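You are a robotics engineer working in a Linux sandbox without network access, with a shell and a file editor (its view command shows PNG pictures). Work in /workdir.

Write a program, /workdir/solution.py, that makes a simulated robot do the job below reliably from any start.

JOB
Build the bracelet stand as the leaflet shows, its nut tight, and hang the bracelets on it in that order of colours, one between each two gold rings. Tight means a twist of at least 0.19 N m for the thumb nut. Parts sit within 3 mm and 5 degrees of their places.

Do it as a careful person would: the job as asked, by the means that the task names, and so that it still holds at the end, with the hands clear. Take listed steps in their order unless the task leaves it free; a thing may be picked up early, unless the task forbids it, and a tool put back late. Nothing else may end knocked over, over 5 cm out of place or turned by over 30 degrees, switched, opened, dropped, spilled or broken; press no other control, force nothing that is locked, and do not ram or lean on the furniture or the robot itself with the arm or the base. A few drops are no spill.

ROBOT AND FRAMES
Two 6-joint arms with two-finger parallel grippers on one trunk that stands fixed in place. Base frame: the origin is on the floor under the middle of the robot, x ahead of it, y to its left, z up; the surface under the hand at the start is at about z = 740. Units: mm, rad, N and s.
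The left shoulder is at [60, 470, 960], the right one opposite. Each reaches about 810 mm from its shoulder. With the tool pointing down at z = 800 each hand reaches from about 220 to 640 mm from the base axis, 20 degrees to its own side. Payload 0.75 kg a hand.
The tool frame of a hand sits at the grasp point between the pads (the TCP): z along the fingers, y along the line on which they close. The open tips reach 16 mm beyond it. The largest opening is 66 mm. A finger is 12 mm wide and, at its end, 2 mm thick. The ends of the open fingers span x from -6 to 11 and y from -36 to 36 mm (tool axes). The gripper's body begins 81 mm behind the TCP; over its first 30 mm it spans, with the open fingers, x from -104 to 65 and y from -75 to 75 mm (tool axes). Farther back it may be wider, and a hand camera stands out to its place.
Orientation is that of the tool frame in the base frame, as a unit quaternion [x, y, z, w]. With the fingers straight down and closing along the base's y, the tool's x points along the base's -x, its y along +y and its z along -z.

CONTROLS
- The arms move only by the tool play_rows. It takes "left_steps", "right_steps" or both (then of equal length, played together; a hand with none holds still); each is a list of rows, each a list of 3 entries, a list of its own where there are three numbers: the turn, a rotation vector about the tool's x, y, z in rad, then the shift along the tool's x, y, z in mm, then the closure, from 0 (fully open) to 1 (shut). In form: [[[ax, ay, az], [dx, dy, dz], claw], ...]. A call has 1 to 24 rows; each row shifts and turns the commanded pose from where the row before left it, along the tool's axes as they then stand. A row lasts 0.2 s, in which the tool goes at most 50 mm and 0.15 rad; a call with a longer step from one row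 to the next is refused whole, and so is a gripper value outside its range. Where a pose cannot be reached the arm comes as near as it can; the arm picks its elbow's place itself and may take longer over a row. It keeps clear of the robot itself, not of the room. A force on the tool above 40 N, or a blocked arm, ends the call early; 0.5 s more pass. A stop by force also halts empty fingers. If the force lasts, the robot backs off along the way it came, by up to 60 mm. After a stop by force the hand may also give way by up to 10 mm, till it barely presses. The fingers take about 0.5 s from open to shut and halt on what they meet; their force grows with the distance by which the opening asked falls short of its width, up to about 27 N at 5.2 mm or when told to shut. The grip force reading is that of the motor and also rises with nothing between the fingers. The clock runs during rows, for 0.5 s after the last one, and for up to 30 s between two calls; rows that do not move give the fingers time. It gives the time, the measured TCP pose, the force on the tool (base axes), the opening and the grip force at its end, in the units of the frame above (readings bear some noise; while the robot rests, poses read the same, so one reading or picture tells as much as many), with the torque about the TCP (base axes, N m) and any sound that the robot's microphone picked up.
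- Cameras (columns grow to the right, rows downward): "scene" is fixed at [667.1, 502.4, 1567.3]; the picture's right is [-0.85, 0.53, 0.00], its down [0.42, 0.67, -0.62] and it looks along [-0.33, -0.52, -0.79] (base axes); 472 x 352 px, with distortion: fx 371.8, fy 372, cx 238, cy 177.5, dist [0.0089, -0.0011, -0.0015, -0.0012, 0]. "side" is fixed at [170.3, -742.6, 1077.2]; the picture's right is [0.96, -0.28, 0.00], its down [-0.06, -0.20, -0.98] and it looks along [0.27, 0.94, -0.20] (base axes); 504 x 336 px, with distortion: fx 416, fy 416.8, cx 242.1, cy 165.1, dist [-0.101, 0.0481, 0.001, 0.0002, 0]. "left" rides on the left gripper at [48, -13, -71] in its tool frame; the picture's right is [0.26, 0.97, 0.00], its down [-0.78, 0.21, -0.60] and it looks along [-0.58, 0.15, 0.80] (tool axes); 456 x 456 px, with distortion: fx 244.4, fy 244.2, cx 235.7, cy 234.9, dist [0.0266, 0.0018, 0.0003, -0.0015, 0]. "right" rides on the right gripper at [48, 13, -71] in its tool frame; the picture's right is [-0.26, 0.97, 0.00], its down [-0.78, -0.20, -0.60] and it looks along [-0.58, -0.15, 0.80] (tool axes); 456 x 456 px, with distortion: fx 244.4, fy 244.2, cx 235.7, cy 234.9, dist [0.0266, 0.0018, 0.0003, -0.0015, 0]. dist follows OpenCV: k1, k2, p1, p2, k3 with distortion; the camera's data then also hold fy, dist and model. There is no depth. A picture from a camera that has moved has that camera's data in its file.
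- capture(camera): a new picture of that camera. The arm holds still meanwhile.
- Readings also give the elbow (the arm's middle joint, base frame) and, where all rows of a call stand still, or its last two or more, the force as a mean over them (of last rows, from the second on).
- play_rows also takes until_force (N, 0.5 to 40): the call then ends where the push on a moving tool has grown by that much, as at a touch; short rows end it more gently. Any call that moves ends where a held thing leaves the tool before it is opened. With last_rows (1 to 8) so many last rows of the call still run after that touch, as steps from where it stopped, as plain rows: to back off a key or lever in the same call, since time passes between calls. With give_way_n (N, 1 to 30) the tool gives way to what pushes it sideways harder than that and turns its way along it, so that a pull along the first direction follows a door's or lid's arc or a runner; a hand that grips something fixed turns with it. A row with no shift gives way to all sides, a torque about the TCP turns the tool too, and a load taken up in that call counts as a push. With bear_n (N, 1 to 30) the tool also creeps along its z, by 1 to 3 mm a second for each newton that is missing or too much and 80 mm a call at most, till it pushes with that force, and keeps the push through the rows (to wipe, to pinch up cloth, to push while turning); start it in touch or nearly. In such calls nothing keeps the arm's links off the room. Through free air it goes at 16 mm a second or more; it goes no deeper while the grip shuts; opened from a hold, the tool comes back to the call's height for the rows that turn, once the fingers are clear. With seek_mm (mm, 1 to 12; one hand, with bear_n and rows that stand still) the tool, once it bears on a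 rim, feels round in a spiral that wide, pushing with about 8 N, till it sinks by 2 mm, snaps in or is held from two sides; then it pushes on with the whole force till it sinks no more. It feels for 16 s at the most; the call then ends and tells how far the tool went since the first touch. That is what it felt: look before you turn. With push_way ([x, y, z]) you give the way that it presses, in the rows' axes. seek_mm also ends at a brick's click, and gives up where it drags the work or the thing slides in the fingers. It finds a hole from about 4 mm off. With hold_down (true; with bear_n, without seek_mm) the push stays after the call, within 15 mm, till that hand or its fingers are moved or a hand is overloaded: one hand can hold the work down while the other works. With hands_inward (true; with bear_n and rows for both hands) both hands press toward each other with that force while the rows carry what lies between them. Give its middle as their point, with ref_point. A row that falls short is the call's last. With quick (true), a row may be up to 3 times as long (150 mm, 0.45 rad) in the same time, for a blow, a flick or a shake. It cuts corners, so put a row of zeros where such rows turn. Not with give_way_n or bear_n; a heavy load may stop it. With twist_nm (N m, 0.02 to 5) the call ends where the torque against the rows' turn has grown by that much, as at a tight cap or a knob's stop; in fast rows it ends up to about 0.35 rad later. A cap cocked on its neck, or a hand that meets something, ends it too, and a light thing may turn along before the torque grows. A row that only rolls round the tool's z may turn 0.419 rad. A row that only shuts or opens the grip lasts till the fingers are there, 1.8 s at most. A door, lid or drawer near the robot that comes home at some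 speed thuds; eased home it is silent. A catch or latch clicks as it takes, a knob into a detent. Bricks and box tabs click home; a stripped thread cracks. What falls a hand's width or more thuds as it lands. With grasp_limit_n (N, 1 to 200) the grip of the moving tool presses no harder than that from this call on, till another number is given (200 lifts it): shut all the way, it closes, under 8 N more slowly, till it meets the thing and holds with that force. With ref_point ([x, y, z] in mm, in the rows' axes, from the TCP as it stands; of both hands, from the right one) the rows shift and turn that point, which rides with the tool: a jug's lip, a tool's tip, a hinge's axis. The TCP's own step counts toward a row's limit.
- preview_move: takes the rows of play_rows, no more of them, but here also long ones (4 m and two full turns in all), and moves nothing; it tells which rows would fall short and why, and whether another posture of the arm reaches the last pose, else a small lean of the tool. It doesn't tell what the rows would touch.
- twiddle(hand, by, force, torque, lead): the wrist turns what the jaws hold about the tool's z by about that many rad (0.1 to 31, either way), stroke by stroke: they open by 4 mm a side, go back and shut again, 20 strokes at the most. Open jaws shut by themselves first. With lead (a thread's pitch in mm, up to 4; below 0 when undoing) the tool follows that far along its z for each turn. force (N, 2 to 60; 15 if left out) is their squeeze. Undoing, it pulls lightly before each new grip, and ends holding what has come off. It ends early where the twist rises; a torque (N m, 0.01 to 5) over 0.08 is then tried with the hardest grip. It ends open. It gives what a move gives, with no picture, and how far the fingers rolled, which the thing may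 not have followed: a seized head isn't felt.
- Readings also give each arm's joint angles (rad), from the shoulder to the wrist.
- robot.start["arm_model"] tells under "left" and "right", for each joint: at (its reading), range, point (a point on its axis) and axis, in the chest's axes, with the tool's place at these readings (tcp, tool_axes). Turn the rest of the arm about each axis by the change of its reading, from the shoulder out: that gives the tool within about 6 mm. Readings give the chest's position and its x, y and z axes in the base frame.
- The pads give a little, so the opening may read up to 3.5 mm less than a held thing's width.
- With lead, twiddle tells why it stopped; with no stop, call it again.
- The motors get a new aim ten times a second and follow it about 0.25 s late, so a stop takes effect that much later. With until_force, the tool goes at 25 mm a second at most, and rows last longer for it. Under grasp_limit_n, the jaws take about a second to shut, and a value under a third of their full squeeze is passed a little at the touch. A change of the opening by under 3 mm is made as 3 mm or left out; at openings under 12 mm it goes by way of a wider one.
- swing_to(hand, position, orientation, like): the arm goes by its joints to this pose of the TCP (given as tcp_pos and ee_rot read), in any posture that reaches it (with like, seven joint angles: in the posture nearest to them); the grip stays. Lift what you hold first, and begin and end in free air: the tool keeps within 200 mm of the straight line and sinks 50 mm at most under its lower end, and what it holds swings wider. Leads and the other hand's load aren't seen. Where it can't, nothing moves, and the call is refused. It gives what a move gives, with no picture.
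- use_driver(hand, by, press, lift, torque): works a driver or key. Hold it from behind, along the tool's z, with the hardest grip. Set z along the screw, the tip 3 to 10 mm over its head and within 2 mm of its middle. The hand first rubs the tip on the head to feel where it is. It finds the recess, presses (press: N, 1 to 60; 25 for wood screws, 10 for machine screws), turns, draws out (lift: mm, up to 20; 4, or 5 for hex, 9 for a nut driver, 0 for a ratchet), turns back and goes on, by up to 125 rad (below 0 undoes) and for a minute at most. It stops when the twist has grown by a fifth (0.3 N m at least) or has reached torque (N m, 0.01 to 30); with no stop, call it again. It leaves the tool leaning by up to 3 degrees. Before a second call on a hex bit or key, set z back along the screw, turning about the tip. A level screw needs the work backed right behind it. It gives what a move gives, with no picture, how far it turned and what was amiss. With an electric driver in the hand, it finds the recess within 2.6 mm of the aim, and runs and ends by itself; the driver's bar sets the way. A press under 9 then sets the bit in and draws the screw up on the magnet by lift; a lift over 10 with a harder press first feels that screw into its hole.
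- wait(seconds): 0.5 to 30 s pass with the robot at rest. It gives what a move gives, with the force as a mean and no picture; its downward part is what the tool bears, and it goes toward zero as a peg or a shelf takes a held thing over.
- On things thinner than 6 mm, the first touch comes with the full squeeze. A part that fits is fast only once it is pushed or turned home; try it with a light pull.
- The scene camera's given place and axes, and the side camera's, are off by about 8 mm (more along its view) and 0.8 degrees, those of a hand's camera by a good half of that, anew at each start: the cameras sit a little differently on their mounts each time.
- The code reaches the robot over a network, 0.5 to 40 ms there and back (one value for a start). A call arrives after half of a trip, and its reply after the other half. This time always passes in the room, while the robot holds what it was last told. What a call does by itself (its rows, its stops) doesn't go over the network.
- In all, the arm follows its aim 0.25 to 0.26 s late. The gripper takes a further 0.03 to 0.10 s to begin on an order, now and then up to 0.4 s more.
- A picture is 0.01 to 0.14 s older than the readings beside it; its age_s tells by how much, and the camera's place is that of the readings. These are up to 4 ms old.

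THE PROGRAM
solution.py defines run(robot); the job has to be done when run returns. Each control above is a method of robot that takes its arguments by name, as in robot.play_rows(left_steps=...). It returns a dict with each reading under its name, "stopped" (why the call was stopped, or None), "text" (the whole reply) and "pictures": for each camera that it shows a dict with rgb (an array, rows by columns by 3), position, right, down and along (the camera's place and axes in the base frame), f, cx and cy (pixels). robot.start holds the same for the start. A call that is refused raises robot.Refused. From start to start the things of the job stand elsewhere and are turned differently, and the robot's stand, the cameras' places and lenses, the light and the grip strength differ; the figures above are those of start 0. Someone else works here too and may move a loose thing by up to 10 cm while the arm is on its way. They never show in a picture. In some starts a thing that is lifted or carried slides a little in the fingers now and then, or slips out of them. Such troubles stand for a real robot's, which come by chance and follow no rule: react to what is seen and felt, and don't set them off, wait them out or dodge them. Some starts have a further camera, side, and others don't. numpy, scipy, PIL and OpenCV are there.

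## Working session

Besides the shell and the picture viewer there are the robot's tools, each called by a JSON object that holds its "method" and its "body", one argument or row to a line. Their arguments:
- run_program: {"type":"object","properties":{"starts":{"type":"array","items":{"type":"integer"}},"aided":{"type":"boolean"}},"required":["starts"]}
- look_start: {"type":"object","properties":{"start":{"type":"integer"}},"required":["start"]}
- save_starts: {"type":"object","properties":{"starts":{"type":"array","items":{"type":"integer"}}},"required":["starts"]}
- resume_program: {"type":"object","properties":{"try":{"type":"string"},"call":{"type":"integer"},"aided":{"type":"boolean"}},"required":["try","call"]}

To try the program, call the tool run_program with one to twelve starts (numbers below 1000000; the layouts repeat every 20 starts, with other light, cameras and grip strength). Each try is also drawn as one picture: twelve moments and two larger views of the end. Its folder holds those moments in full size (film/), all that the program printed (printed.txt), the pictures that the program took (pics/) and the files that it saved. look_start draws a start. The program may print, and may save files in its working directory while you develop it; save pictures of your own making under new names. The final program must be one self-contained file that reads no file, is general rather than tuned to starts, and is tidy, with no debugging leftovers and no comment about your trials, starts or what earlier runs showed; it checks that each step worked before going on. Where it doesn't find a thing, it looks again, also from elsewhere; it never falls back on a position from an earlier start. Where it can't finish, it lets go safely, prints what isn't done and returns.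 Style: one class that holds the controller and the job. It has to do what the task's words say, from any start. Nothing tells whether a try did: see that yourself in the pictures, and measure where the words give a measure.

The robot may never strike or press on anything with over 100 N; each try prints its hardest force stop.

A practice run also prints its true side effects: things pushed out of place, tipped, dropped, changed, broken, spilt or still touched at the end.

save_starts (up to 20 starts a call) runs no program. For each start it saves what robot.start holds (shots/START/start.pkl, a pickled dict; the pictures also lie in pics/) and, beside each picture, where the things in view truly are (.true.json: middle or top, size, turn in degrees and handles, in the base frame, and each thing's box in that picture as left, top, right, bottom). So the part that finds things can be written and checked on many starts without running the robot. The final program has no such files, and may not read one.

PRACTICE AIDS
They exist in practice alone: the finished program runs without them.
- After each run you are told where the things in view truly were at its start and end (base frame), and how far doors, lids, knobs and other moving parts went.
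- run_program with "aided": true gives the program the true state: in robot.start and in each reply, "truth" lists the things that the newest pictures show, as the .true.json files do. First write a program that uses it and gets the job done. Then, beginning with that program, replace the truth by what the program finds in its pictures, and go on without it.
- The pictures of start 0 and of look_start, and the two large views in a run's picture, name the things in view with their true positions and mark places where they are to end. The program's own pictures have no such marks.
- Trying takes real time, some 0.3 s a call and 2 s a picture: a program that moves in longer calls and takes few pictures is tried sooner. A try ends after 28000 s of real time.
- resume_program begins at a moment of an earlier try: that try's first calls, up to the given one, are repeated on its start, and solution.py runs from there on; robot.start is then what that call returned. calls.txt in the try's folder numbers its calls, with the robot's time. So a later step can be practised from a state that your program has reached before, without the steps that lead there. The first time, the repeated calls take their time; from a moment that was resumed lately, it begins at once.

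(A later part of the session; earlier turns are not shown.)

```bash
cd /workdir; sed -n 1,290p src/c_core.py
```

```text
# ---------------------------------------------------------------- the job

# How far each joint rests from its aim (mrad): a steady part and its growth with the weight's
# torque, then the play that friction leaves to either side, and its growth.
JOINT_LAG = np.array([(0, 0, 2.2, 0), (-9, 2.2, 2.9, 1.4), (-1, 0, 3, 1.0),
                      (0, 0, 2.2, 0), (1, 0, 2.7, 0), (0, 0, 2, 0)]) / 1000
JOINT_LEVERS = np.array([600, 600, 450, 100, 200, 80])
NEUTRAL = np.array([0, 0, 0, 0, 0.6, 0])
SWAY = np.diag([1.2e-3, 1.2e-3, 1.5e-3, 2.5e-3, 2.5e-3, 2.5e-3]) ** 2
STRAIN = np.diag([2e-3, 2e-3, 3e-3, 8e-3, 8e-3, 6e-3]) ** 2



# Places on the board to look at: first those that cover it, then others in between.
SURVEYS = (((-10, 200), (-10, -200), (120, 200), (120, -200), (-140, 190), (-140, -190), (130, 0), (-100, -1)),
           ((60, 300), (60, -300), (-80, 310), (-80, -310), (60, 90), (60, -90), (170, 110), (170, -110),
            (170, 300), (170, -300), (-170, 60)))
WITHIN_REACH = pose((490, 40, 740 - TABLE))
FOOT_PLAY = spread((1.5, 1.5, 0.01), (0.01, 0.01, 1))
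RACKED = spread((1.5, 1, 1), (3, 8, 2))
FLAT = np.diag([1, 1, 0.01, 0.01, 0.01, 1])
IN_FINGERS = spread((1, 0.2, 1), (0.5, 1.5, 0.5))
DETOUR = 20
TIGHT = 0.19
POST_PLAY = spread((0.4, 0.4, 0.3), (1, 1, 2))


class Mishap(Exception):
    """Something did not go as planned."""


class Lost(Mishap):
    """A thing is not where it should be, and has to be looked for."""

    def __init__(self, name):
        super().__init__(f'the {name} is not where it should be')
        self.lost = name


class StandBuilder:
    """Holds the controller and the job."""

    def __init__(self, robot):
        self.robot, self.reading = robot, robot.start
        self.random = np.random.default_rng(1)
        self.value, self.parent, self.slot, self.shapes = {}, {}, {}, {}
        self.covariance = np.zeros((0, 0))
        self.aim, self.opening, self.lag, self.lag_doubt = {}, {}, {}, {}
        self.touching = dict.fromkeys(HANDS, False)
        self.seats, self.lying, self.done, self.troubles = {}, set(), [], []
        self.site, self.picture = WITHIN_REACH, None
        for hand in HANDS:
            self.aim[hand], self.opening[hand] = self.read_pose(hand), WIDEST
            self.lag[hand] = JOINT_LAG.copy()
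            self.lag_doubt[hand] = np.tile(np.diag([3e-3, 5e-4, 1e-3, 3e-4]) ** 2, (6, 1, 1))
            self.add(hand + ' zero', np.zeros(6), np.diag(np.array([1.5, 1.5, 1.5, 3, 2.5, 2.5]) * DEG) ** 2)
            self.add(hand + ' sag', np.zeros(6), np.diag(np.array([.01, .2, .3, 1, 1, 1]) * DEG) ** 2)
            self.add(hand + ' sway', np.zeros(6), SWAY)
            mount = inverse(self.read_pose(hand)) @ camera_pose(robot.start['pictures'][hand])
            self.add(hand + ' camera', mount, spread(4.5, 0.35), hand)
        self.add('scene camera', camera_pose(robot.start['pictures']['scene']), spread((8, 8, 14), 0.8))

    # ------------------------------------------------------------ where things are
    # One Kalman filter holds the errors of both arms' joints, the cameras' mounts and the pose of
    # every part, each in the axes of what carries it.

    def add(self, name, value, covariance, parent=None, thing=None):
        if name not in self.slot:
            self.slot[name] = slice(len(self.covariance), len(self.covariance) + 6)
            self.covariance = np.pad(self.covariance, (0, 6))
        slot = self.slot[name]
        self.covariance[slot], self.covariance[:, slot] = 0, 0
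        self.covariance[slot, slot] = covariance
        self.value[name], self.parent[name] = value, parent
        if thing:
            self.shapes[name] = thing

    def memory(self):
        return [part.copy() for part in (self.value, self.parent, self.slot, self.shapes, self.covariance)]

    def recall(self, memory):
        self.value, self.parent, self.slot, self.shapes, self.covariance = (part.copy() for part in memory)

    def read_pose(self, hand):
        return pose(self.reading[hand + '_tcp_pos'],
                    Rotation.from_quat(self.reading[hand + '_ee_rot']).as_matrix())

    def read_joints(self, hand):
        return np.delete(self.reading[hand + '_joint angles'], 2) * JOINT_SIGNS[hand]

    def width(self, hand):
        return self.reading[hand + '_gripper_width']

    def joint_error(self, hand, q):
        return (self.value[hand + ' zero'] + self.value[hand + ' sway']
                + self.value[hand + ' sag'] * weight_torques(hand, q))

    def joints(self, hand):
        """The true joint angles, as far as they are known."""
        q = self.read_joints(hand)
        return q + self.joint_error(hand, q)

    def where(self, name):
        """The pose of a hand, a camera or a part in the base frame."""
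        if name is None:
            return np.eye(4)
        if name in HANDS:
            return chain(name, self.joints(name))[0]
        return self.where(self.parent[name]) @ self.value[name]

    def sensitivity(self, name):
        """How the state moves a thing, as twists in the base frame."""
        if name in self.parent:
            twists = self.sensitivity(self.parent[name])
            twists[:, self.slot[name]] += adjoint(self.where(name))
            return twists
        twists = np.zeros((6, len(self.covariance)))
        if name in HANDS:
            q = self.joints(name)
            _, axes, points = chain(name, q)
            screws = np.c_[np.cross(points, axes), axes].T
            twists[:, self.slot[name + ' zero']] = twists[:, self.slot[name + ' sway']] = screws
            twists[:, self.slot[name + ' sag']] = screws * weight_torques(name, q)
        return twists

    def relative(self, name, base):
        """The pose of a thing in the axes of base, and how the state moves it in its own axes."""
        at = self.where(name)
        return (inverse(self.where(base)) @ at,
                adjoint(inverse(at)) @ (self.sensitivity(name) - self.sensitivity(base)))

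    def doubt(self, name, base):
        rows = self.relative(name, base)[1]
        return rows @ self.covariance @ rows.T

    def attach(self, name, parent):
        """From now on the thing moves with the parent."""
        step = np.eye(len(self.covariance))
        self.value[name], step[self.slot[name]] = self.relative(name, parent)
        self.covariance, self.parent[name] = step @ self.covariance @ step.T, parent
        self.lying.discard(name)

    def loosen(self, name, covariance):
        self.covariance[self.slot[name], self.slot[name]] += covariance

    def fade(self, name, kept, rest, play):
        """Lets a thing stray round its rest, within its play."""
        slot, value = self.slot[name], self.value[name]
        self.value[name] = value * kept if rest is None else rest @ motion(between(rest, value) * kept)
        self.covariance[slot] *= kept
        self.covariance[:, slot] *= kept
        self.loosen(name, play * (1 - kept ** 2))

    def update(self, rows, information, gradient):
        shared = self.covariance @ rows.T
        gain = shared @ np.linalg.inv(np.eye(6) + information @ rows @ shared)
        self.covariance -= gain @ information @ shared.T
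        self.covariance = (self.covariance + self.covariance.T) / 2
        change = gain @ gradient
        for name, slot in self.slot.items():
            value = self.value[name]
            self.value[name] = value + change[slot] if value.ndim == 1 else value @ motion(change[slot])

    def held(self, hand):
        return [name for name in self.shapes if self.parent[name] == hand]

    def arm(self, hand, q=None, opening=None):
        """The shapes of an arm with their poses: two fingers, the palm, the forearm."""
        tool, axes, points = chain(hand, self.joints(hand) if q is None else q)
        half = (self.width(hand) if opening is None else opening) / 2
        forearm = pose(points[2], np.c_[np.cross(axes[2], axes[3]), axes[2], axes[3]])
        return [(FINGERS[sign], tool @ pose((0, sign * half, 0))) for sign in (1, -1)] + [
            (PALMS[hand], tool), (LINK, forearm)]

    # ------------------------------------------------------------ seeing

    def screen(self, name, camera, margin=0.3):
        """The solids that may hide a thing from a camera, grown a little where they are others."""
        placed = [(thing, self.where(other), -0.35 if other == name else margin)
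                  for other, thing in self.shapes.items()]
        for hand in HANDS:
            own = hand == self.parent[camera]
            placed += [(thing, at, 0.7 if own else 2.) for thing, at in self.arm(hand)[:2 if own else 4]]
        return gather(placed)

    def visible_contour(self, picture, name, at, solids):
        """The contour points of a thing that the picture shows, if its pose in the camera is at."""
        eye = self.where(picture['camera'])[:3, 3]
        own = self.where(picture['camera']) @ at
        for spacing in (5, 2.5):
            points, tangents, line = contour(picture, self.shapes[name], inverse(at)[:3, 3], spacing)
            keep = np.flatnonzero(in_view(picture, apply(at, points)))
            keep = keep[~hidden(eye, apply(own, points[keep]), solids)]
            if len(keep) > 50:
                break
        return points[keep], tangents[keep], line[keep]

    def fit(self, picture, name, slack, searches=1):
        """Fits a thing to a picture, allowing for it to have moved by the slack."""
        camera, own = picture['camera'], self.value[name]
        prior, rows = self.relative(name, camera)
        points, tangents, line = self.visible_contour(picture, name, prior, self.screen(name, camera))
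        if len(points) < 15:
            return None
        covariance = rows @ self.covariance @ rows.T + slack + spread(0.5, 0.1)
        fits = [fine_fit(picture, prior, prior, covariance, points, tangents, line)]
        for search in range(searches):
            if search and fits[0].share > 0.55:
                break
            some = self.random.permutation(len(points))[:250]
            start = rough_fits(picture, prior, covariance, points[some], tangents[some], self.random)
            self.value[name] = own @ inverse(prior) @ start
            seen = self.visible_contour(picture, name, start, self.screen(name, camera))
            self.value[name] = own
            if len(seen[0]) >= 15:
                fits.append(fine_fit(picture, start, prior, covariance, *seen))
        most = max(fit.points for fit in fits)
        return max(fits, key=lambda fit: (fit.count - 0.3 * fit.points) / most - 0.012 * fit.strain)

    def track(self, picture, name, slack=0, least=0.42):
        """Corrects the estimate by what a picture shows of a thing. Tells whether it is there,
        or None where the picture shows too little."""
        fit = self.fit(picture, name, slack, searches=3)
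        self.note_fit(picture, name, fit)
        if fit and fit.share > least:
            self.take_in(picture, name, fit, slack)
            return True
        return False if fit and fit.points * (0.52 - fit.share) > 10 else None

    def take_in(self, picture, name, fit, slack=0):
        """Updates the estimate by a fit. If the fit surprises, the thing has moved by its slack.
        If that does not explain it either, it counts for less."""
        rows = self.relative(name, picture['camera'])[1]
        covariance = rows @ self.covariance @ rows.T
        noise = np.linalg.inv(fit.information + np.linalg.inv(spread(100, 100)))
        error, noise = noise @ fit.gradient, noise + fit.lasting

        def misfit(doubt):
            return error @ np.linalg.solve(doubt, error)

        def surprise(doubt):
            return misfit(doubt) + np.linalg.slogdet(doubt)[1]

        fit.surprise = misfit(noise + covariance)
        if surprise(noise + covariance) - surprise(noise + covariance + slack) > 12:
            self.loosen(name, slack)
            covariance = covariance + slack
        fit.surprise2 = misfit(noise + covariance)
        while misfit(noise + covariance) > 20:
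            noise = noise * 2
        information = np.linalg.inv(noise)
        self.update(rows, information, information @ error)

    def note_fit(self, picture, name, fit):
        pass

    def find_fingers(self, picture):
        """Tells from the fingers' edges how the camera sits on its hand."""
        hand = self.parent[picture['camera']]
        prior, rows = self.relative(hand, picture['camera'])
        covariance = rows @ self.covariance @ rows.T
        thing = SimpleNamespace(rods=[], beads=[], edges=np.concatenate(
            [FINGERS[sign].edges + (0, sign * self.width(hand) / 2, 0) for sign in (1, -1)]))
        points, tangents, line = contour(picture, thing, inverse(prior)[:3, 3], 6)
        keep = in_view(picture, apply(prior, points), 20)
        points, tangents, line = points[keep], tangents[keep], line[keep]
        fits = [fine_fit(picture, rough_fits(picture, prior, covariance, points, tangents, self.random),
                         prior, covariance, points, tangents, line) for _ in range(3)]
        fit = max(fits, key=lambda fit: fit.share)
        self.note_fit(picture, 'fingers', fit)
        if fit.share > 0.6:
            self.update(rows, fit.information / 2, fit.gradient / 2)
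        return fit.share > 0.6

    def capture(self, camera):
        return dict(self.robot.capture(camera=camera)['pictures'][camera], camera=camera + ' camera')

    def leeway(self, name, shift):
        """The covariance of a part's having moved by about shift, in the ways that are open to it."""
        if self.parent[name] in HANDS:
            lever = adjoint(inverse(self.value[name]) @ pose(PINCH))
            return lever @ IN_FINGERS @ lever.T * shift ** 2
        return spread(shift, shift * 80 / SHAPES[name].size) * (FLAT if name in self.lying else 1)

    def look(self, hand, *names, slack=1.):
        """Takes a picture and tracks the board, what stands of the stand, and the parts named, which
        may have moved by about slack (mm). Tells for each whether it was found.

        If one is missing, it tries again in another order, and allows for more."""
        self.picture, before, tries = self.capture(hand), self.memory(), []
```

```bash
cd /workdir; sed -n 290,540p src/c_core.py
```

```text
        self.picture, before, tries = self.capture(hand), self.memory(), []
        for order, more in ((1, 0), (-1, 1), (1, 2), (-1, 6)):
            self.recall(before)
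            for arm in HANDS:
                self.loosen(arm + ' sway', STRAIN * more)
            slacks = {'board': 0, 'foot': FOOT_PLAY * (1 + more), **dict.fromkeys(self.seats, 0),
                      **{name: self.leeway(name, slack + more) for name in names}}
            found = {name: self.track(self.picture, name, slacks[name], 0.42 + more / 60)
                     for name in list(slacks)[::order]}
            tries.append((sum(map(bool, found.values())), found, self.memory()))
            if False not in found.values():
                break
        _, found, best = max(tries, key=itemgetter(0))
        self.recall(best)
        for name in ('board', 'foot'):
            if found[name] is False and self.track(self.capture('scene'), name) is False:
                raise Lost(name)
        for name in set(names) & set(self.held(hand)):
            slid = norm((self.value[name] - before[0][name])[:3, 3]) > 3
            if found[name] is False or slid and name == 'bar':
                found[name] = self.refit(name) or found[name]
        return found

    # ------------------------------------------------------------ moving

    def play(self, hand, rows, **options):
        before = self.read_joints(hand)
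        try:
            self.reading = self.robot.play_rows(**{hand + '_steps': rows}, **options)
        except self.robot.Refused as refusal:
            raise Mishap(str(refusal)) from refusal
        kept = 0.95 * np.exp(-norm(self.read_joints(hand) - before) / 0.5)
        self.fade(hand + ' sway', kept, None, SWAY)
        self.loosen(hand + ' zero', SWAY * (1 - kept ** 2) * 0.02)
        for name, seat in self.seats.items():
            self.fade(name, 0.8, *seat)
        for rotation, shift, _ in rows:
            self.aim[hand] = self.aim[hand] @ motion(shift + rotation)
        stopped = self.reading['stopped']
        if stopped:
            self.aim[hand] = self.read_pose(hand)
        elif 'out of reach' in self.reading['text'] or 'leant on' in self.reading['text']:
            q, stopped = self.read_joints(hand), 'the arm could not follow'
            self.aim[hand] = chain(hand, q - self.lag_at(hand, q, 0))[0]
        self.check_grips()
        if stopped:
            raise Mishap(stopped)

    def check_grips(self):
        for hand in HANDS:
            for name in self.held(hand):
                if self.width(hand) < 3:
                    self.attach(name, 'board')
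                    raise Lost(name)

    def shake_up(self, hand):
        """Allows for the joints' giving way under a push."""
        self.loosen(hand + ' sway', STRAIN)

    def lag_terms(self, hand, q, way):
        torque = weight_torques(hand, q)
        return np.c_[np.ones(6), torque, -way, -way * abs(torque)]

    def lag_at(self, hand, q, way):
        """How far the joints rest from their aims after turning one way (1) or the other (-1)."""
        return (self.lag_terms(hand, q, way * np.ones(6)) * self.lag[hand]).sum(1)

    def follow(self, hand, path, free=True, **options):
        """Leads an arm along a path of true joint angles, aiming past the joints' sag and play.

        After a move in free air, it learns from where the arm came to rest."""
        q = start = self.read_joints(hand)
        aimed = joint_angles(hand, self.aim[hand])
        steady, back = self.lag_at(hand, q, 0), self.lag_at(hand, q, -1)
        way = np.zeros(6) if aimed is None else np.clip((steady + aimed - q) / (back - steady), -1, 1)
        rows, closure, aim = [], 1 - self.opening[hand] / WIDEST, self.aim[hand]
        for true in path:
            last, q = q, true - self.joint_error(hand, true)
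            way = np.clip(way + (q - last) / 0.0015, -1, 1)
            goal = chain(hand, q - self.lag_at(hand, q, way))[0]
            step = between(aim, goal)
            for left in range(int(max(norm(step[:3]) / 48, norm(step[3:]) / 0.145)) + 1, 0, -1):
                step = between(aim, goal) / left
                rows.append([step[3:].round(4).tolist(), step[:3].round(1).tolist(), closure])
                aim = aim @ motion(rows[-1][1] + rows[-1][0])
        rows += [[[0, 0, 0], [0, 0, 0], closure]] * 2
        for first in range(0, len(rows), 24):
            self.play(hand, rows[first:first + 24], **options)
        error = self.read_joints(hand) - q
        if free and abs(error).max() < 0.06:
            self.learn_lag(hand, self.lag_terms(hand, q, way), error, abs(way) == 1, norm(q - start))
        if self.touching[hand] or not free:
            self.shake_up(hand)
        self.touching[hand] = not free
        return error

    def learn_lag(self, hand, terms, error, slid, distance):
        doubt = self.lag_doubt[hand]
        doubt[:, 0, 0] += 0.003 ** 2 * min(distance, 1) + 0.0004 ** 2
        shared = np.einsum('jab,jb->ja', doubt, terms)
        gain = shared * (slid / ((shared * terms).sum(1) + 0.0022 ** 2))[:, None]
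        self.lag[hand] += gain * error[:, None]
        doubt -= gain[:, :, None] * shared[:, None, :]

    @staticmethod
    def eased(steps):
        """Shares of a way that start and end gently, none more than 1 / steps from the last."""
        count = int(np.ceil(steps * 1.3)) + 1
        speed = np.minimum(np.sin(np.pi * (np.arange(count) + 0.5) / count), 0.6)
        return np.cumsum(speed) / speed.sum()

    def trace(self, hand, tools, **options):
        """Moves the tool through poses that lie close together, one to a row."""
        path = [self.joints(hand)]
        for start, goal in zip([self.where(hand)] + tools, tools):
            parts = int(abs(reaching(hand, goal) - path[-1]).max() / 0.3) + 1
            path += [reaching(hand, start @ motion(between(start, goal) * (k + 1) / parts)) for k in range(parts)]
        if abs(np.diff(path, axis=0)).max() > 1:
            raise Mishap('a joint is at its limit')
        return self.follow(hand, path[1:], **options)

    def move(self, hand, *goals, step=10., **options):
        """Moves the tool on straight lines through poses."""
        tools = []
        for start, goal in zip((self.where(hand),) + goals, goals):
            way = between(start, goal)
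            tools += [start @ motion(way * share)
                      for share in self.eased(max(norm(way[:3]), 250 * norm(way[3:])) / step)]
        return self.trace(hand, tools, **options)

    def set_opening(self, hand, opening):
        self.opening[hand] = min(opening, WIDEST)
        self.play(hand, [[[0, 0, 0], [0, 0, 0], 1 - self.opening[hand] / WIDEST]] * 3)

    def obstacles(self, hand, but=(), postures=(None,)):
        """The solids that an arm and its load have to keep clear of, with the other arm as it
        stands or in the given postures."""
        other = OTHER[hand]
        placed = [(thing, self.where(name), 0) for name, thing in self.shapes.items()
                  if self.parent[name] not in HANDS and name not in but]
        for q in postures:
            parts = self.arm(other, q)
            placed += [(thing, at, 3) for thing, at in parts]
            placed += [(self.shapes[name], parts[2][1] @ self.value[name], 0)
                       for name in self.held(other) if name not in but]
        return gather(placed + [(SURROUNDINGS, self.site, 0), (TRUNK, np.eye(4), 0)])

    def gaps(self, hand, q, solids, opening=None):
        """How far each finger, the palm and the forearm keep from the solids, at the joint angles q."""
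        return np.array([gap(apply(at, thing.points), solids) for thing, at in self.arm(hand, q, opening)])

    def room(self, hand, q, solids):
        """How far an arm at the joint angles q, with its load, keeps from the solids."""
        loads = [gap(apply(chain(hand, q)[0] @ self.value[name], self.shapes[name].points), solids)
                 for name in self.held(hand)]
        return min(loads + list(self.gaps(hand, q, solids)))

    def route(self, hand, nodes, solids, margin):
        """The shortest free way in joint space from the first posture to the second, by way of others."""
        rooms = [self.room(hand, q, solids) for q in nodes[:2]]
        lengths = norm((np.array(nodes)[:, None] - nodes) * JOINT_LEVERS, axis=2)
        costs, checked = lengths + 60, set()

        def clear(a, b):
            for share in self.random.permutation(np.linspace(0, 1, int(lengths[a, b] / 18) + 2)):
                ends = [rooms[k] - 2 + 0.1 * lengths[a, b] * far
                        for k, far in ((a, share), (b, 1 - share)) if k < 2]
                if self.room(hand, nodes[a] + share * (nodes[b] - nodes[a]), solids) < min([margin] + ends):
                    return False
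            return True

        while True:
            previous = dijkstra(costs, indices=1, return_predecessors=True)[1]
            if previous[0] < 0:
                return None
            legs = [(0, previous[0])]
            while legs[-1][1] != 1:
                legs.append((legs[-1][1], previous[legs[-1][1]]))
            blocked = next((leg for leg in legs if leg not in checked and not clear(*leg)), None)
            if blocked is None:
                return [nodes[a] + share * (nodes[b] - nodes[a]) for a, b in legs
                        for share in self.eased(lengths[a, b] / 38)]
            checked.update(legs[:legs.index(blocked)])
            costs[blocked] = costs[blocked[::-1]] = np.inf

    def travel(self, hand, goal):
        """Takes the tool to a pose through free air, round what is in the way."""
        solids, ends = self.obstacles(hand), (self.where(hand), goal)
        nodes = [self.joints(hand), reaching(hand, goal)]
        stops = [raised(end @ pose((0, 0, -back)), up) for end in ends
                 for back, up in ((50, 0), (0, 50), (70, 70), (160, 40), (60, 160), (160, 160))]
        stops += [pose((x, y * SIDE[hand], z), tool_axes(-20 * SIDE[hand], 35)) for x, y, z in
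                  ((330, 330, 1080), (350, 160, 1090), (480, 280, 1080), (300, 200, 950))]
        for margin in (16, 14, 10, 6):
            postures = (joint_angles(hand, stop) for stop in stops)
            nodes += [q for q in postures if q is not None and self.room(hand, q, solids) > margin]
            path = self.route(hand, nodes, solids, margin)
            if path:
                return self.follow(hand, path)
            stops = [end @ motion(self.random.normal(size=6) * (size, size, size, .2, .2, .2))
                     for end in ends for size in np.linspace(20, 120, 20)]
        raise Mishap('there is no free way')

    def park(self, hand):
        rest = pose((300, 340 * SIDE[hand], 1060), tool_axes(-20 * SIDE[hand], 25))
        if norm(between(self.where(hand), rest)) > 20:
            self.travel(hand, rest)

    def viewpoint(self, hand, target, heading, dip, distance, but=(), others=()):
        """A free tool pose from which the hand's camera sees the target points, if there is one.

        The line of sight should run toward heading and down by dip, in degrees. The other hand may
        go on to the poses others, of which the first is the one to be watched."""
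        other, mount = OTHER[hand], self.value[hand + ' camera']
        postures = [joint_angles(other, tool) for tool in others] + [self.joints(other)]
        solids = self.obstacles(hand, postures=postures)
        screen = [(thing, self.where(name), -1.) for name, thing in self.shapes.items() if name not in but]
        screen += [(thing, at, 0) for thing, at in self.arm(other, postures[0])[2:]]
        picture, centre = self.robot.start['pictures'][hand], np.mean(target, axis=0)
        options = product((0, -12, 12, -25, 25, -45, 45), (0, 10, -10, 22), (1, 1.2, 1.45, 1.8),
                          (8, 16, 24, 46, 58), (0, -20, 20))
        for dh, dd, far, off, sideways in sorted(options, key=lambda o: (
                abs(o[0]) + abs(o[1]) + 50 * o[2] + abs(o[4]) / 2 + abs(o[3] - 16) / 8)):
            sight = tool_axes(heading + dh, 90 - dip - dd)
            axes = sight @ turn(-sideways * DEG, 0, 0) @ turn(0, off * DEG, 0)
            eye = centre - sight[:, 2] * distance * far
            tool = pose(eye - axes @ mount[:3, 3], axes)
            q = joint_angles(hand, tool)
            if q is None or q[4] < 0.25 or spare_angle(q) < 0.04 or stretch(hand, tool) > 596 \
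                    or not in_view(picture, apply(inverse(tool @ mount), target), 15).all():
                continue
            fingers = [(thing, at, 4) for thing, at in self.arm(hand, q)[:2]]
            if not hidden(eye, target, gather(screen + fingers)).any() and self.room(hand, q, solids) > 18:
                return tool
        return None

    def view(self, hand, *sight, **options):
        """Takes a hand to a viewpoint. Tells whether there is one."""
        if not self.held(hand) and self.opening[hand] < WIDEST:
            self.set_opening(hand, WIDEST)
        tool = self.viewpoint(hand, *sight, **options)
        if tool is not None:
            self.travel(hand, tool)
        return tool is not None
```

```bash
cd /workdir; cat src/d_find.py
```

```text
    # ------------------------------------------------------------ finding

    def discover(self, pictures, name, parent, guesses, least):
        """Tries a thing at each guess, a pose with its covariance, and keeps the best of those that
        most pictures show with a share above least. If there is none, nothing changes."""
        before, options = self.memory(), []
        self.dbg = []
        for guess, doubt in guesses:
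            self.add(name, guess, doubt, parent, SHAPES[name])
            fits = [(picture, self.fit(picture, name, 0)) for picture in pictures]
            fits = [(picture, fit) for picture, fit in fits if fit]
            good = [(picture, fit) for picture, fit in fits if fit.share > least and fit.count > 16]
            self.dbg.append((round(float(sum(f.share * f.count ** 0.3 for _, f in fits)), 2), [round(float(f.share), 2) for _, f in fits], guess[:3, 3].round().tolist(), guess[:3, 2].round(1).tolist()))
            if 2 * len(good) > len(pictures):
                rating = sum(fit.share * fit.count ** 0.3 for _, fit in fits)
                options.append((rating, guess, doubt, *good[0]))
        self.recall(before)
        self.dbg.sort(reverse=True)
        if options:
            _, guess, doubt, picture, fit = max(options, key=itemgetter(0))
            self.add(name, guess, 4 * doubt, parent, SHAPES[name])
            self.take_in(picture, name, fit)
            for picture in pictures:
                self.track(picture, name)
        self.say('FOUND' if options else 'NOT FOUND', name, self.P(name, parent) if options else '', self.dbg[:2])
        return bool(options)

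    def find_base(self, name, near):
        """Looks for the board or the foot near a pose: with the scene camera, then with the hands'."""
        doubt = spread((35, 35, 1), (0.05, 0.05, 3)) if name == 'board' else spread((20, 20, 0.2), (0.1, 0.1, 10))
        steps = range(-100, 101, 50 if name == 'board' else 33)
        for camera, yaws in product(('scene',) + HANDS, ([0], [0, -10, 10], [-20, 20, -30, 30, -50, 50])):
            guesses = [(near @ pose((x, y, 0)) @ spun(yaw), doubt) for x, y, yaw in product(steps, steps, yaws)]
            if self.discover([self.capture(camera)], name, self.parent.get(name), guesses, 0.55):
                return
            self.clear_off()
        raise Mishap(f'the {name} is nowhere to be seen')

    def gold_spots(self, picture, name):
        """The places on and round the board where a picture shows gold that is nothing known."""
        x, y = np.mgrid[-200:220:3., -420:420:3.]
        camera = self.where(picture['camera'])
        places = apply(self.where('board'), np.stack([x, y, np.interp(board_edge(x, y), (0, 25), (13, 1))], -1))
        seen = apply(inverse(camera), places)
        gold = pick(goldness(picture).astype(np.float32), project(picture, seen)) * in_view(picture, seen)
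        some = gold > 0.1
        solids = self.screen(name, picture['camera'], margin=3)
        gold[some] *= ~hidden(camera[:3, 3], places[some], solids)
        gold[abs(board_edge(x, y)) < 7] *= 0.5
        gold = cv2.GaussianBlur(gold, (0, 0), 3.5)
        peaks = np.argwhere((gold == cv2.dilate(gold, np.ones((9, 9)))) & (gold > 0.12))
        return [(x[i, j], y[i, j]) for i, j in sorted(peaks, key=lambda ij: -gold[tuple(ij)])[:4]]

    def spot(self, picture, name):
        """Looks for the sleeve or the nut in a picture."""
        self.shapes.pop(name, None)
        half, yaws = (16, range(0, 90, 18)) if name == 'sleeve' else (11, [0])
        guesses = [guess for x, y in self.gold_spots(picture, name) for guess in resting_poses(x, y, half, yaws)]
        found = self.discover([picture], name, 'board', guesses, 0.45)
        if found and self.value[name][2, 2] > np.cos(2 * DEG):
            self.lying.add(name)
        elif found:
            self.lying.discard(name)
        return found

    def scan(self, x, y):
        """Looks down on a place on the board with the nearer hand. Tells whether that can be done."""
        hand = 'left' if y >= 0 else 'right'
        target = apply(self.where('board'), corners(around(x, 55), around(y, 90), (30, 30))[::2])
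        if abs(y) < 120:
            self.park(OTHER[hand])
        if not self.view(hand, target, -15 * SIDE[hand], 70, 260, but=self.shapes):
            return False
        self.look(hand)
        return True

    def keepsake(self, picture, label):
        """A hand camera's picture for later use. Its camera stays behind over the board, under the
        label, and a mask leaves out the fingers and the edges of what is known."""
        camera, unknown = picture['camera'], np.ones(picture['rgb'].shape[:2], np.float32)
        for name in self.shapes:
            at = self.relative(name, camera)[0]
            points = self.visible_contour(picture, name, at, self.screen(name, camera))[0]
            for pixel in np.rint(project(picture, apply(at, points))).astype(int):
                cv2.circle(unknown, pixel, 4, 0, cv2.FILLED)
        for thing, at in self.arm(self.parent[camera])[:2]:
            points = apply(inverse(self.where(camera)) @ at, thing.points[thing.points[:, 2] > -40])
            cv2.fillConvexPoly(unknown, cv2.convexHull(np.int32(project(picture, points))), 0)
        self.add(label, np.eye(4), 0, camera)
        self.attach(label, 'board')
        kept = dict(picture, camera=label, eye=self.value[label], unknown=unknown)
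        kept.pop('strength', None)
        return kept

    def look_round(self, target, distance, sights):
        """Pictures of target points on the board along several lines of sight (heading and dip)."""
        hand, pictures = 'left' if target[:, 1].mean() > 0 else 'right', []
        self.park(OTHER[hand])
        for heading, dip in sights:
            if self.view(hand, apply(self.where('board'), target), -heading * SIDE[hand], dip,
                         distance, but=self.shapes):
                self.look(hand)
                pictures.append(self.keepsake(self.picture, f'view {len(pictures)}'))
        self.park(hand)
        return pictures

    def usual_places(self, name):
        """The poses on the board at which a part is kept or mounted, as far as they are free."""
        mate = self.relative(ONTO[name], 'board')[0]
        if name not in BAYS:
            kept = [pose(ON_BOARD[name])] if name in ON_BOARD else []
            return kept + [mate @ at @ spun(yaw) for at in COURSES[name][2:] for yaw in range(-30, 46, 15)]
        places = [pose((RACK_X, y, RING_HEIGHT)) for y in SLOTS]
        places += [mate @ pose((0, y * np.sign(BAYS[name]), HANGING)) for y in range(31, 128, 8)]
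        taken = [self.relative(other, 'board')[0] for other in BAYS if other in self.shapes]
        return [at for at in places if all(norm((at - other)[:3, 3]) > 14 for other in taken)]

    def colouring(self, picture, name, at):
        """How well the colours in a picture suit a missing part at a pose on the board, from 0 to 1."""
        thing, camera = SHAPES[name], self.where(picture['camera'])
        points = apply(self.where('board') @ at, thing.beads if name in BAYS else thing.points * 0.9)
        seen = apply(inverse(camera), points)
        seen = seen[in_view(picture, seen) & ~hidden(camera[:3, 3], points, self.screen(name, picture['camera']))]
        return pick(likeness(picture, name), project(picture, seen)[None]).mean() if len(seen) else 0

    def plausible(self, pictures, name, at):
        """Whether a missing part at a pose on the board rests on something and has its colour."""
        points = apply(at, SHAPES[name].points)
        solids = gather([(thing, self.relative(other, 'board')[0], 0) for other, thing in self.shapes.items()])
        afloat = min(gap(points, solids), points[:, 2].min() - TABLE)
        if afloat > 5.5 or afloat < -5.5 and name not in BAYS:
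            return False
        return name in ('post', 'bar') or any(self.colouring(picture, name, at) > 0.3 for picture in pictures)

    def candidates(self, pictures, name, place, scatter):
        """The plausible poses of a missing part round a place on the board, the best first."""
        poses = hunt(name, pictures, place, scatter, self.random) if pictures else []
        return [at for at in poses if self.plausible(pictures, name, at)]

    def glimpse(self, name, place):
        """The likeliest pose of a missing part round a place on the board, from afar, or None."""
        area = corners(around(place[0], 85), around(place[1], 100), (20, 20))
        pictures = self.look_round(area, 320, ((10, 75), (80, 55), (-5, 45)))
        poses = self.candidates(pictures, name, place, 65)
        guesses = [(at, spread(2, 160 / SHAPES[name].size)) for at in poses + self.usual_places(name)]
        if not self.discover(pictures, name, 'board', guesses, 0.42):
            return poses[0] if poses else None
        self.shapes.pop(name)
        return self.value[name]

    def confirm(self, name, at):
        """Looks closely whether a part is near a pose on the board, and which way round."""
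        thing = SHAPES[name]
        box = apply(at, corners(*zip(thing.points.min(0), thing.points.max(0))))
        pictures = self.look_round(box, 115 + 0.7 * thing.size, ((10, 65), (70, 45), (25, 25)))
        poses = [at] + self.candidates(pictures, name, box[:, :2].mean(0), 18)[:1]
        guesses = [(some @ turned, spread(2, 160 / thing.size))
                   for some in poses for turned in lookalikes(thing)]
        return self.discover(pictures, name, 'board', guesses, 0.44 if name in GOLDEN else 0.48)

    def search(self, name):
        """Looks for a missing part, first round its last place, then all over the board."""
        self.shapes.pop(name, None)
        last = self.relative(name, 'board')[0][:2, 3] if name in self.value else np.zeros(2)
        if name in self.lying and self.scan(*last) and self.spot(self.picture, name):
            return
        self.lying.discard(name)
        for place in [last] + sorted(SURVEYS[0], key=lambda xy: norm(xy - last)):
            at = self.glimpse(name, np.array(place))
            if at is not None and self.confirm(name, at):
                return
        raise Mishap(f'the {name} is nowhere to be seen')

    def refit(self, name):
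        """Searches the latest picture widely for how a part has slid or rolled in the fingers."""
        lever = adjoint(inverse(self.value[name]) @ pose(PINCH))
        doubt, twist = self.leeway(name, 3) + spread(1, 1), lever[:, 3 if name == 'bar' else 4]
        guesses = [(self.value[name] @ motion(twist * angle), doubt)
                   for angle in np.linspace(-0.5, 0.5, 41)]
        return self.discover([self.picture], name, self.parent[name], guesses, 0.45)

    def inspect(self, name):
        """Takes a closer look at how a small part lies."""
        place = self.where(name)[:3, 3]
        hand = 'left' if self.value[name][1, 3] > -40 else 'right'
        self.park(OTHER[hand])
        if self.view(hand, place + corners(14, 14, (8, 8)), -30 * SIDE[hand], 55, 150, but=(name,)):
            self.look(hand)
            if not self.spot(self.picture, name):
                self.search(name)

    def slot_colour(self, y):
        """The colour of the bracelet in a slot, as the latest picture shows it, or None."""
        camera = self.where(self.picture['camera'])
        ring = circle(RING_RADIUS, 1, 0, 60)
        beads = apply(self.where('board'), ring[ring[:, 2] > 5] + (RACK_X, y, RING_HEIGHT))
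        seen = apply(inverse(camera), beads)
        clear = in_view(self.picture, seen) & ~hidden(camera[:3, 3], beads, self.screen(None, self.picture['camera']))
        if clear.sum() < 12:
            return None
        return np.median(pick(self.picture['rgb'], project(self.picture, seen[None, clear]))[0], axis=0)

    def survey(self, _):
        """Finds the board and everything on it, and gets to know the arms on the way."""
        for hand in HANDS:
            self.find_fingers(dict(self.robot.start['pictures'][hand], camera=hand + ' camera'))
        self.find_base('board', self.site)
        self.site = self.where('board')
        for name, place in ON_BOARD.items():
            self.add(name, pose(place), spread((1, 1, 0.2), (0.3, 0.3, 1)), 'board', SHAPES[name])
        for name, y in zip(BAYS, SLOTS):
            self.add(name, pose((RACK_X, y, RING_HEIGHT)), RACKED, 'board', SHAPES[name])
        for hand in HANDS:
            self.park(hand)
            self.look(hand)
        for name in BAYS:
            self.shapes.pop(name)
        colours = {y: [] for y in SLOTS}
        for count, place in enumerate(SURVEYS[0] + SURVEYS[1]):
            missing = [name for name in ('sleeve', 'nut') if name not in self.shapes]
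            if count >= 4 and not missing and all(colours.values()):
                break
            if self.scan(*place):
                for name in missing:
                    self.spot(self.picture, name)
                for y, seen in colours.items():
                    seen += [colour for colour in [self.slot_colour(y)] if colour is not None]
        self.site = self.where('board')
        if not all(colours.values()):
            raise Mishap('the bracelets cannot all be seen')
        hues = np.array([hue(np.median(colours[y], axis=0)) for y in SLOTS])
        self.say('HUES', hues.round())
        misfit = hue_gap(hues[:, None], list(HUES.values()))
        for y, index in zip(SLOTS, linear_sum_assignment(misfit ** 2)[1]):
            name = list(HUES)[index]
            self.add(name, pose((RACK_X, y, RING_HEIGHT)), RACKED, 'board', SHAPES[name])
```

```bash
cd /workdir; cat src/e_hands.py
```

```text
    # ------------------------------------------------------------ choosing how to hold

    def merit(self, hand, tools, opening, solids):
        """Rates tool poses by the room and the reach that they leave. Below 5 it gets tight."""
        postures = [joint_angles(hand, tool) for tool in tools]
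        if any(q is None for q in postures) or abs(np.diff(postures, axis=0)).max(initial=0) > 3:
            return -np.inf
        worst = 16.
        for tool, q in zip(tools, postures):
            worst = min(worst, 606 - stretch(hand, tool),
                        2 + 80 * spare_angle(q),
                        *self.gaps(hand, q, solids, opening) * (2.2, 2.2, 1, 1))
            if worst < -2:
                return -np.inf
        slant = np.arccos(-tools[0][2, 2]) / DEG
        return worst + 2 * min(worst - 5, 0) - abs(slant - 55) / 15 - abs(postures[0] - NEUTRAL)[3:].sum() / 3

    def best_turn(self, hand, name, tool, width):
        """How a part held with the tool so is best turned on its course: the merit and the turn."""
        base, solids = self.where(ONTO[name]), self.obstacles(hand, but=(name,), postures=())
        if name in BAYS and abs(tool[1, 2]) > 0.5:
            return -np.inf, None

        def rate(turned):
            tools = [base @ at @ turned @ tool for at in COURSES[name]]
            return self.merit(hand, tools + [tools[-1] @ pose((0, 0, -45))], width + 10, solids)

        return max(((rate(turned), turned) for turned in SYMMETRIES[name]), key=itemgetter(0))

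    def best_taking(self, name, at, prospects, lift=45, postures=(), leans=(0,)):
        """The best way to take a part that is at a pose: its merit, the hand and the hold.

        The prospects give each hand's and hold's merit for what comes after. The other arm counts
        only in the postures given. If the tool leans sideways, the part turns as the fingers shut.
        After several mishaps, chance has a say, so that other holds get their turn."""
        best = (-np.inf, None, None)
        for (hand, after), angle in product(prospects.items(), leans):
            solids = self.obstacles(hand, but=(name,), postures=postures)
            lean = pose(PINCH, turn(angle * DEG, 0, 0)) @ pose(-PINCH)
            for (way, prospect), symmetry in product(zip(HOLDS[name], after), SYMMETRIES[name]):
                cost = way.cost + abs(angle) / 4 + 4 * len(self.troubles[1:]) * self.random.random()
                if max(prospect, 16 - DETOUR) - cost > best[0]:
                    tool = at @ symmetry @ way.tool @ lean
                    merit = self.merit(hand, [tool, tool @ pose((0, 0, -26)), tool @ pose((0, 0, -55)),
                                              raised(tool, lift)], way.opening, solids)
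                    merit = max(min(merit, prospect) + merit / 10, merit - DETOUR) - cost
                    if merit > best[0] and self.merit(hand, [tool], way.width, solids) > -np.inf:
                        best = merit, hand, SimpleNamespace(tool=inverse(at) @ tool, lean=lean,
                                                            width=way.width, opening=way.opening)
        return best

    def prospects(self, name, hands=HANDS):
        return {hand: [self.best_turn(hand, name, way.tool, way.width)[0] for way in HOLDS[name]] for hand in hands}

    # ------------------------------------------------------------ taking and placing

    def tool_for(self, name, at):
        """The tool pose that brings a held part to a pose."""
        return at @ inverse(self.value[name])

    def offset(self, name, at):
        """How far a part's origin is from that of a pose on its course."""
        return self.relative(name, ONTO[name])[0][:3, 3] - at[:3, 3]

    def progress(self, name):
        """The number of the next pose on a part's course, once it is on its mate. Before that, 0."""
        course = COURSES[name][:-1] if name in BAYS else COURSES[name]
        mouth = 2 if name in BAYS else MOUTHS[name][0]
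        aside = 12 if name in BAYS else 4 if self.parent[name] in HANDS else 8
        along = unit(course[1][:3, 3] - course[0][:3, 3])
        beyond = self.offset(name, course[mouth])
        if beyond @ along < 2 or norm(np.cross(beyond, along)) > aside:
            return 0
        return sum(self.offset(name, at) @ along > 0 for at in course[:-1])

    def watch(self, name, slack=0.5, hands=HANDS):
        """Looks at a part with each hand. If they can see its place, it has to be there."""
        seen = [self.look(hand, name, slack=slack)[name] for hand in hands]
        if False in seen and True not in seen:
            raise Lost(name)

    def close_in(self, hand, name, goal):
        """Corrects by sight till the tool is at the pose that the function goal gives."""
        for _ in range(3):
            self.look(hand, name)
            if norm(between(self.where(hand), goal())[:3]) < 1.5:
                return
            self.move(hand, goal(), step=3)

    def take(self, hand, name, way):
        """Brings the fingers round a part, shuts them and checks that they hold it."""
        def ready(distance=0):
            return self.where(name) @ way.tool @ pose((0, 0, -distance))

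        self.set_opening(hand, way.opening)
        self.travel(hand, ready(55))
        for distance in (26, 0):
            self.watch(name, 3 if distance else 1, [hand])
            if self.merit(hand, [ready(), ready(26)], way.opening, self.obstacles(hand, but=(name,))) < -25:
                raise Mishap(f'there is no room to take the {name}')
            self.move(hand, ready(distance + 24), ready(distance), step=8 if distance else 5)
        self.close_in(hand, name, ready)
        self.set_opening(hand, 0)
        if not way.width - 5 < self.width(hand) < way.width + 2:
            raise Mishap(f'the fingers missed the {name}')
        self.shake_up(hand)
        self.touching[hand] = True
        self.attach(name, hand)
        self.value[name] = way.lean @ self.value[name]
        self.loosen(name, spread(1, 160 / SHAPES[name].size))
        self.look(hand, name)

    def release(self, hand, name, onto):
        self.attach(name, onto)
        self.set_opening(hand, self.width(hand) + 20)
        self.shake_up(hand)
        self.loosen(name, spread(1, 120 / SHAPES[name].size))

    def withdraw(self, hand):
        """Draws a hand back along its fingers, as far as the joints allow."""
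        goals = [self.where(hand) @ pose((0, 0, -distance)) for distance in (45, 35, 25, 15)]
        self.move(hand, next((goal for goal in goals if joint_angles(hand, goal) is not None), goals[-1]), step=8)

    def pick_up(self, name):
        """Takes a part from where it lies. In a tight spot the hand lifts less, or also leans."""
        at = self.relative(name, 'board')[0]
        if name in GOLDEN and at[2, 3] < 12 and at[2, 2] > 0.7:
            self.inspect(name)
        prospects, options = self.prospects(name), []
        for lift, leans in ((45, [0]), (12, [0]), (12, [10, -10, 20, -20])):
            lift = 0.1 if self.progress(name) else lift
            options.append((*self.best_taking(name, self.where(name), prospects, lift, leans=leans), lift))
            if options[-1][0] > -DETOUR:
                break
        merit, hand, way, lift = max(options, key=itemgetter(0))
        if merit == -np.inf:
            raise Mishap(f'the {name} lies where no hand can take it')
        self.say('PICK', name, hand, round(merit, 1), (self.where(name) @ way.tool)[:3, 2] * 10, self.P(name, 'board'))
        self.park(OTHER[hand])
        self.take(hand, name, way)
        self.move(hand, raised(self.where(hand), lift), step=5)
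        self.look(hand, name, slack=3)

    def hand_over(self, name):
        """Passes a part to the other hand, holding it out so that it can be taken well."""
        giver, taker = self.parent[name], OTHER[self.parent[name]]
        side, prospects, offers = SIDE[giver], self.prospects(name, [taker]), []
        for roll, yaw, pitch in product((0, 90, -90, 45, -45, 160), (90, 45), (65, 90, 35)):
            tool = pose((370, 45 * side, 1040), tool_axes(-yaw * side, pitch, roll * side))
            q = joint_angles(giver, tool)
            if q is not None and spare_angle(q) > 0.1:
                offers.append((self.best_taking(name, tool @ self.value[name], prospects, 0, [q])[0], tool))
                if offers[-1][0] > 4:
                    break
        self.park(taker)
        self.travel(giver, max(offers, key=itemgetter(0))[1])
        self.look(giver, name, slack=3)
        merit, _, way = self.best_taking(name, self.where(name), prospects, 0, [self.joints(giver)])
        if way is None:
            raise Mishap(f'the {name} cannot be handed over')
        self.say('OVER', name, round(merit, 1), len(offers), (self.where(name) @ way.tool)[:3, 2] * 10)
        self.take(taker, name, way)
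        self.set_opening(giver, self.width(giver) + 20)
        self.withdraw(giver)
        self.park(giver)
        self.look(taker, name, slack=3)

    def free_places(self, name, solids):
        """Random poses in which a part can rest on the board, well clear of the solids."""
        board, points = self.where('board'), SHAPES[name].points
        for x, y, yaw in self.random.uniform(-1, 1, (6000, 3)) * (120, 270, 180):
            at = pose((x, y, 0)) @ spun(yaw) @ self.random.choice(SYMMETRIES[name])
            at = board @ raised(at, -apply(at, points)[:, 2].min())
            if gap(apply(raised(at, 17), points), solids) > 16:
                yield at

    def put_down(self, name):
        """Lays a part where it can be taken again in a way that suits its course. Tells whether
        there is such a place."""
        hand, prospects, board = self.parent[name], self.prospects(name), self.where('board')
        solids, options = self.obstacles(hand, but=(name,), postures=()), []
        for at in self.free_places(name, solids):
            tool = self.tool_for(name, raised(at, 2.5))
            if self.merit(hand, [tool, raised(tool, 30), tool @ pose((0, 0, -45))], self.width(hand) + 20, solids) > 2:
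                options.append((self.best_taking(name, at, prospects)[0], inverse(board) @ at))
                if options[-1][0] > 7 - len(options) / 8 or len(options) > 150:
                    break
        best = max(options, key=itemgetter(0), default=(0, None))
        if best[1] is None:
            return False
        self.say('PUT', name, best[0], best[1][:3, 3])
        self.travel(hand, self.tool_for(name, board @ raised(best[1], 30)))
        for height in (8, 0):
            self.look(hand, name)
            self.move(hand, self.tool_for(name, self.where('board') @ raised(best[1], height)), step=4, free=height > 0)
        self.release(hand, name, 'board')
        self.withdraw(hand)
        self.look(hand, name, slack=3)
        return True

    def fetch(self, name):
        """Gets a part into a hand that can bring it to its place.

        Gives that hand, and a function that tells the tool's pose for a pose on the part's course."""
        for least in (0, -4, -8, -8):
            if self.parent[name] not in HANDS:
                self.pick_up(name)
            hand = self.parent[name]
            if self.progress(name):
                now = self.relative(name, ONTO[name])[0]
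                merit, turned = 1, min(SYMMETRIES[name], key=lambda spin: norm(between(spin, now)[3:]))
            else:
                merit, turned = self.best_turn(hand, name, inverse(self.value[name]), self.width(hand))
            self.say('TURN', name, hand, round(merit, 1), 'width', self.width(hand), 'yaw', round((yaw_of(turned, 1) + 45) % 90 - 45))
            if merit > least:
                return hand, lambda at: self.tool_for(name, self.where(ONTO[name]) @ at @ turned)
            if name not in GOLDEN or not self.put_down(name):
                self.hand_over(name)
        raise Mishap(f'no hand can bring the {name} to its place')
```

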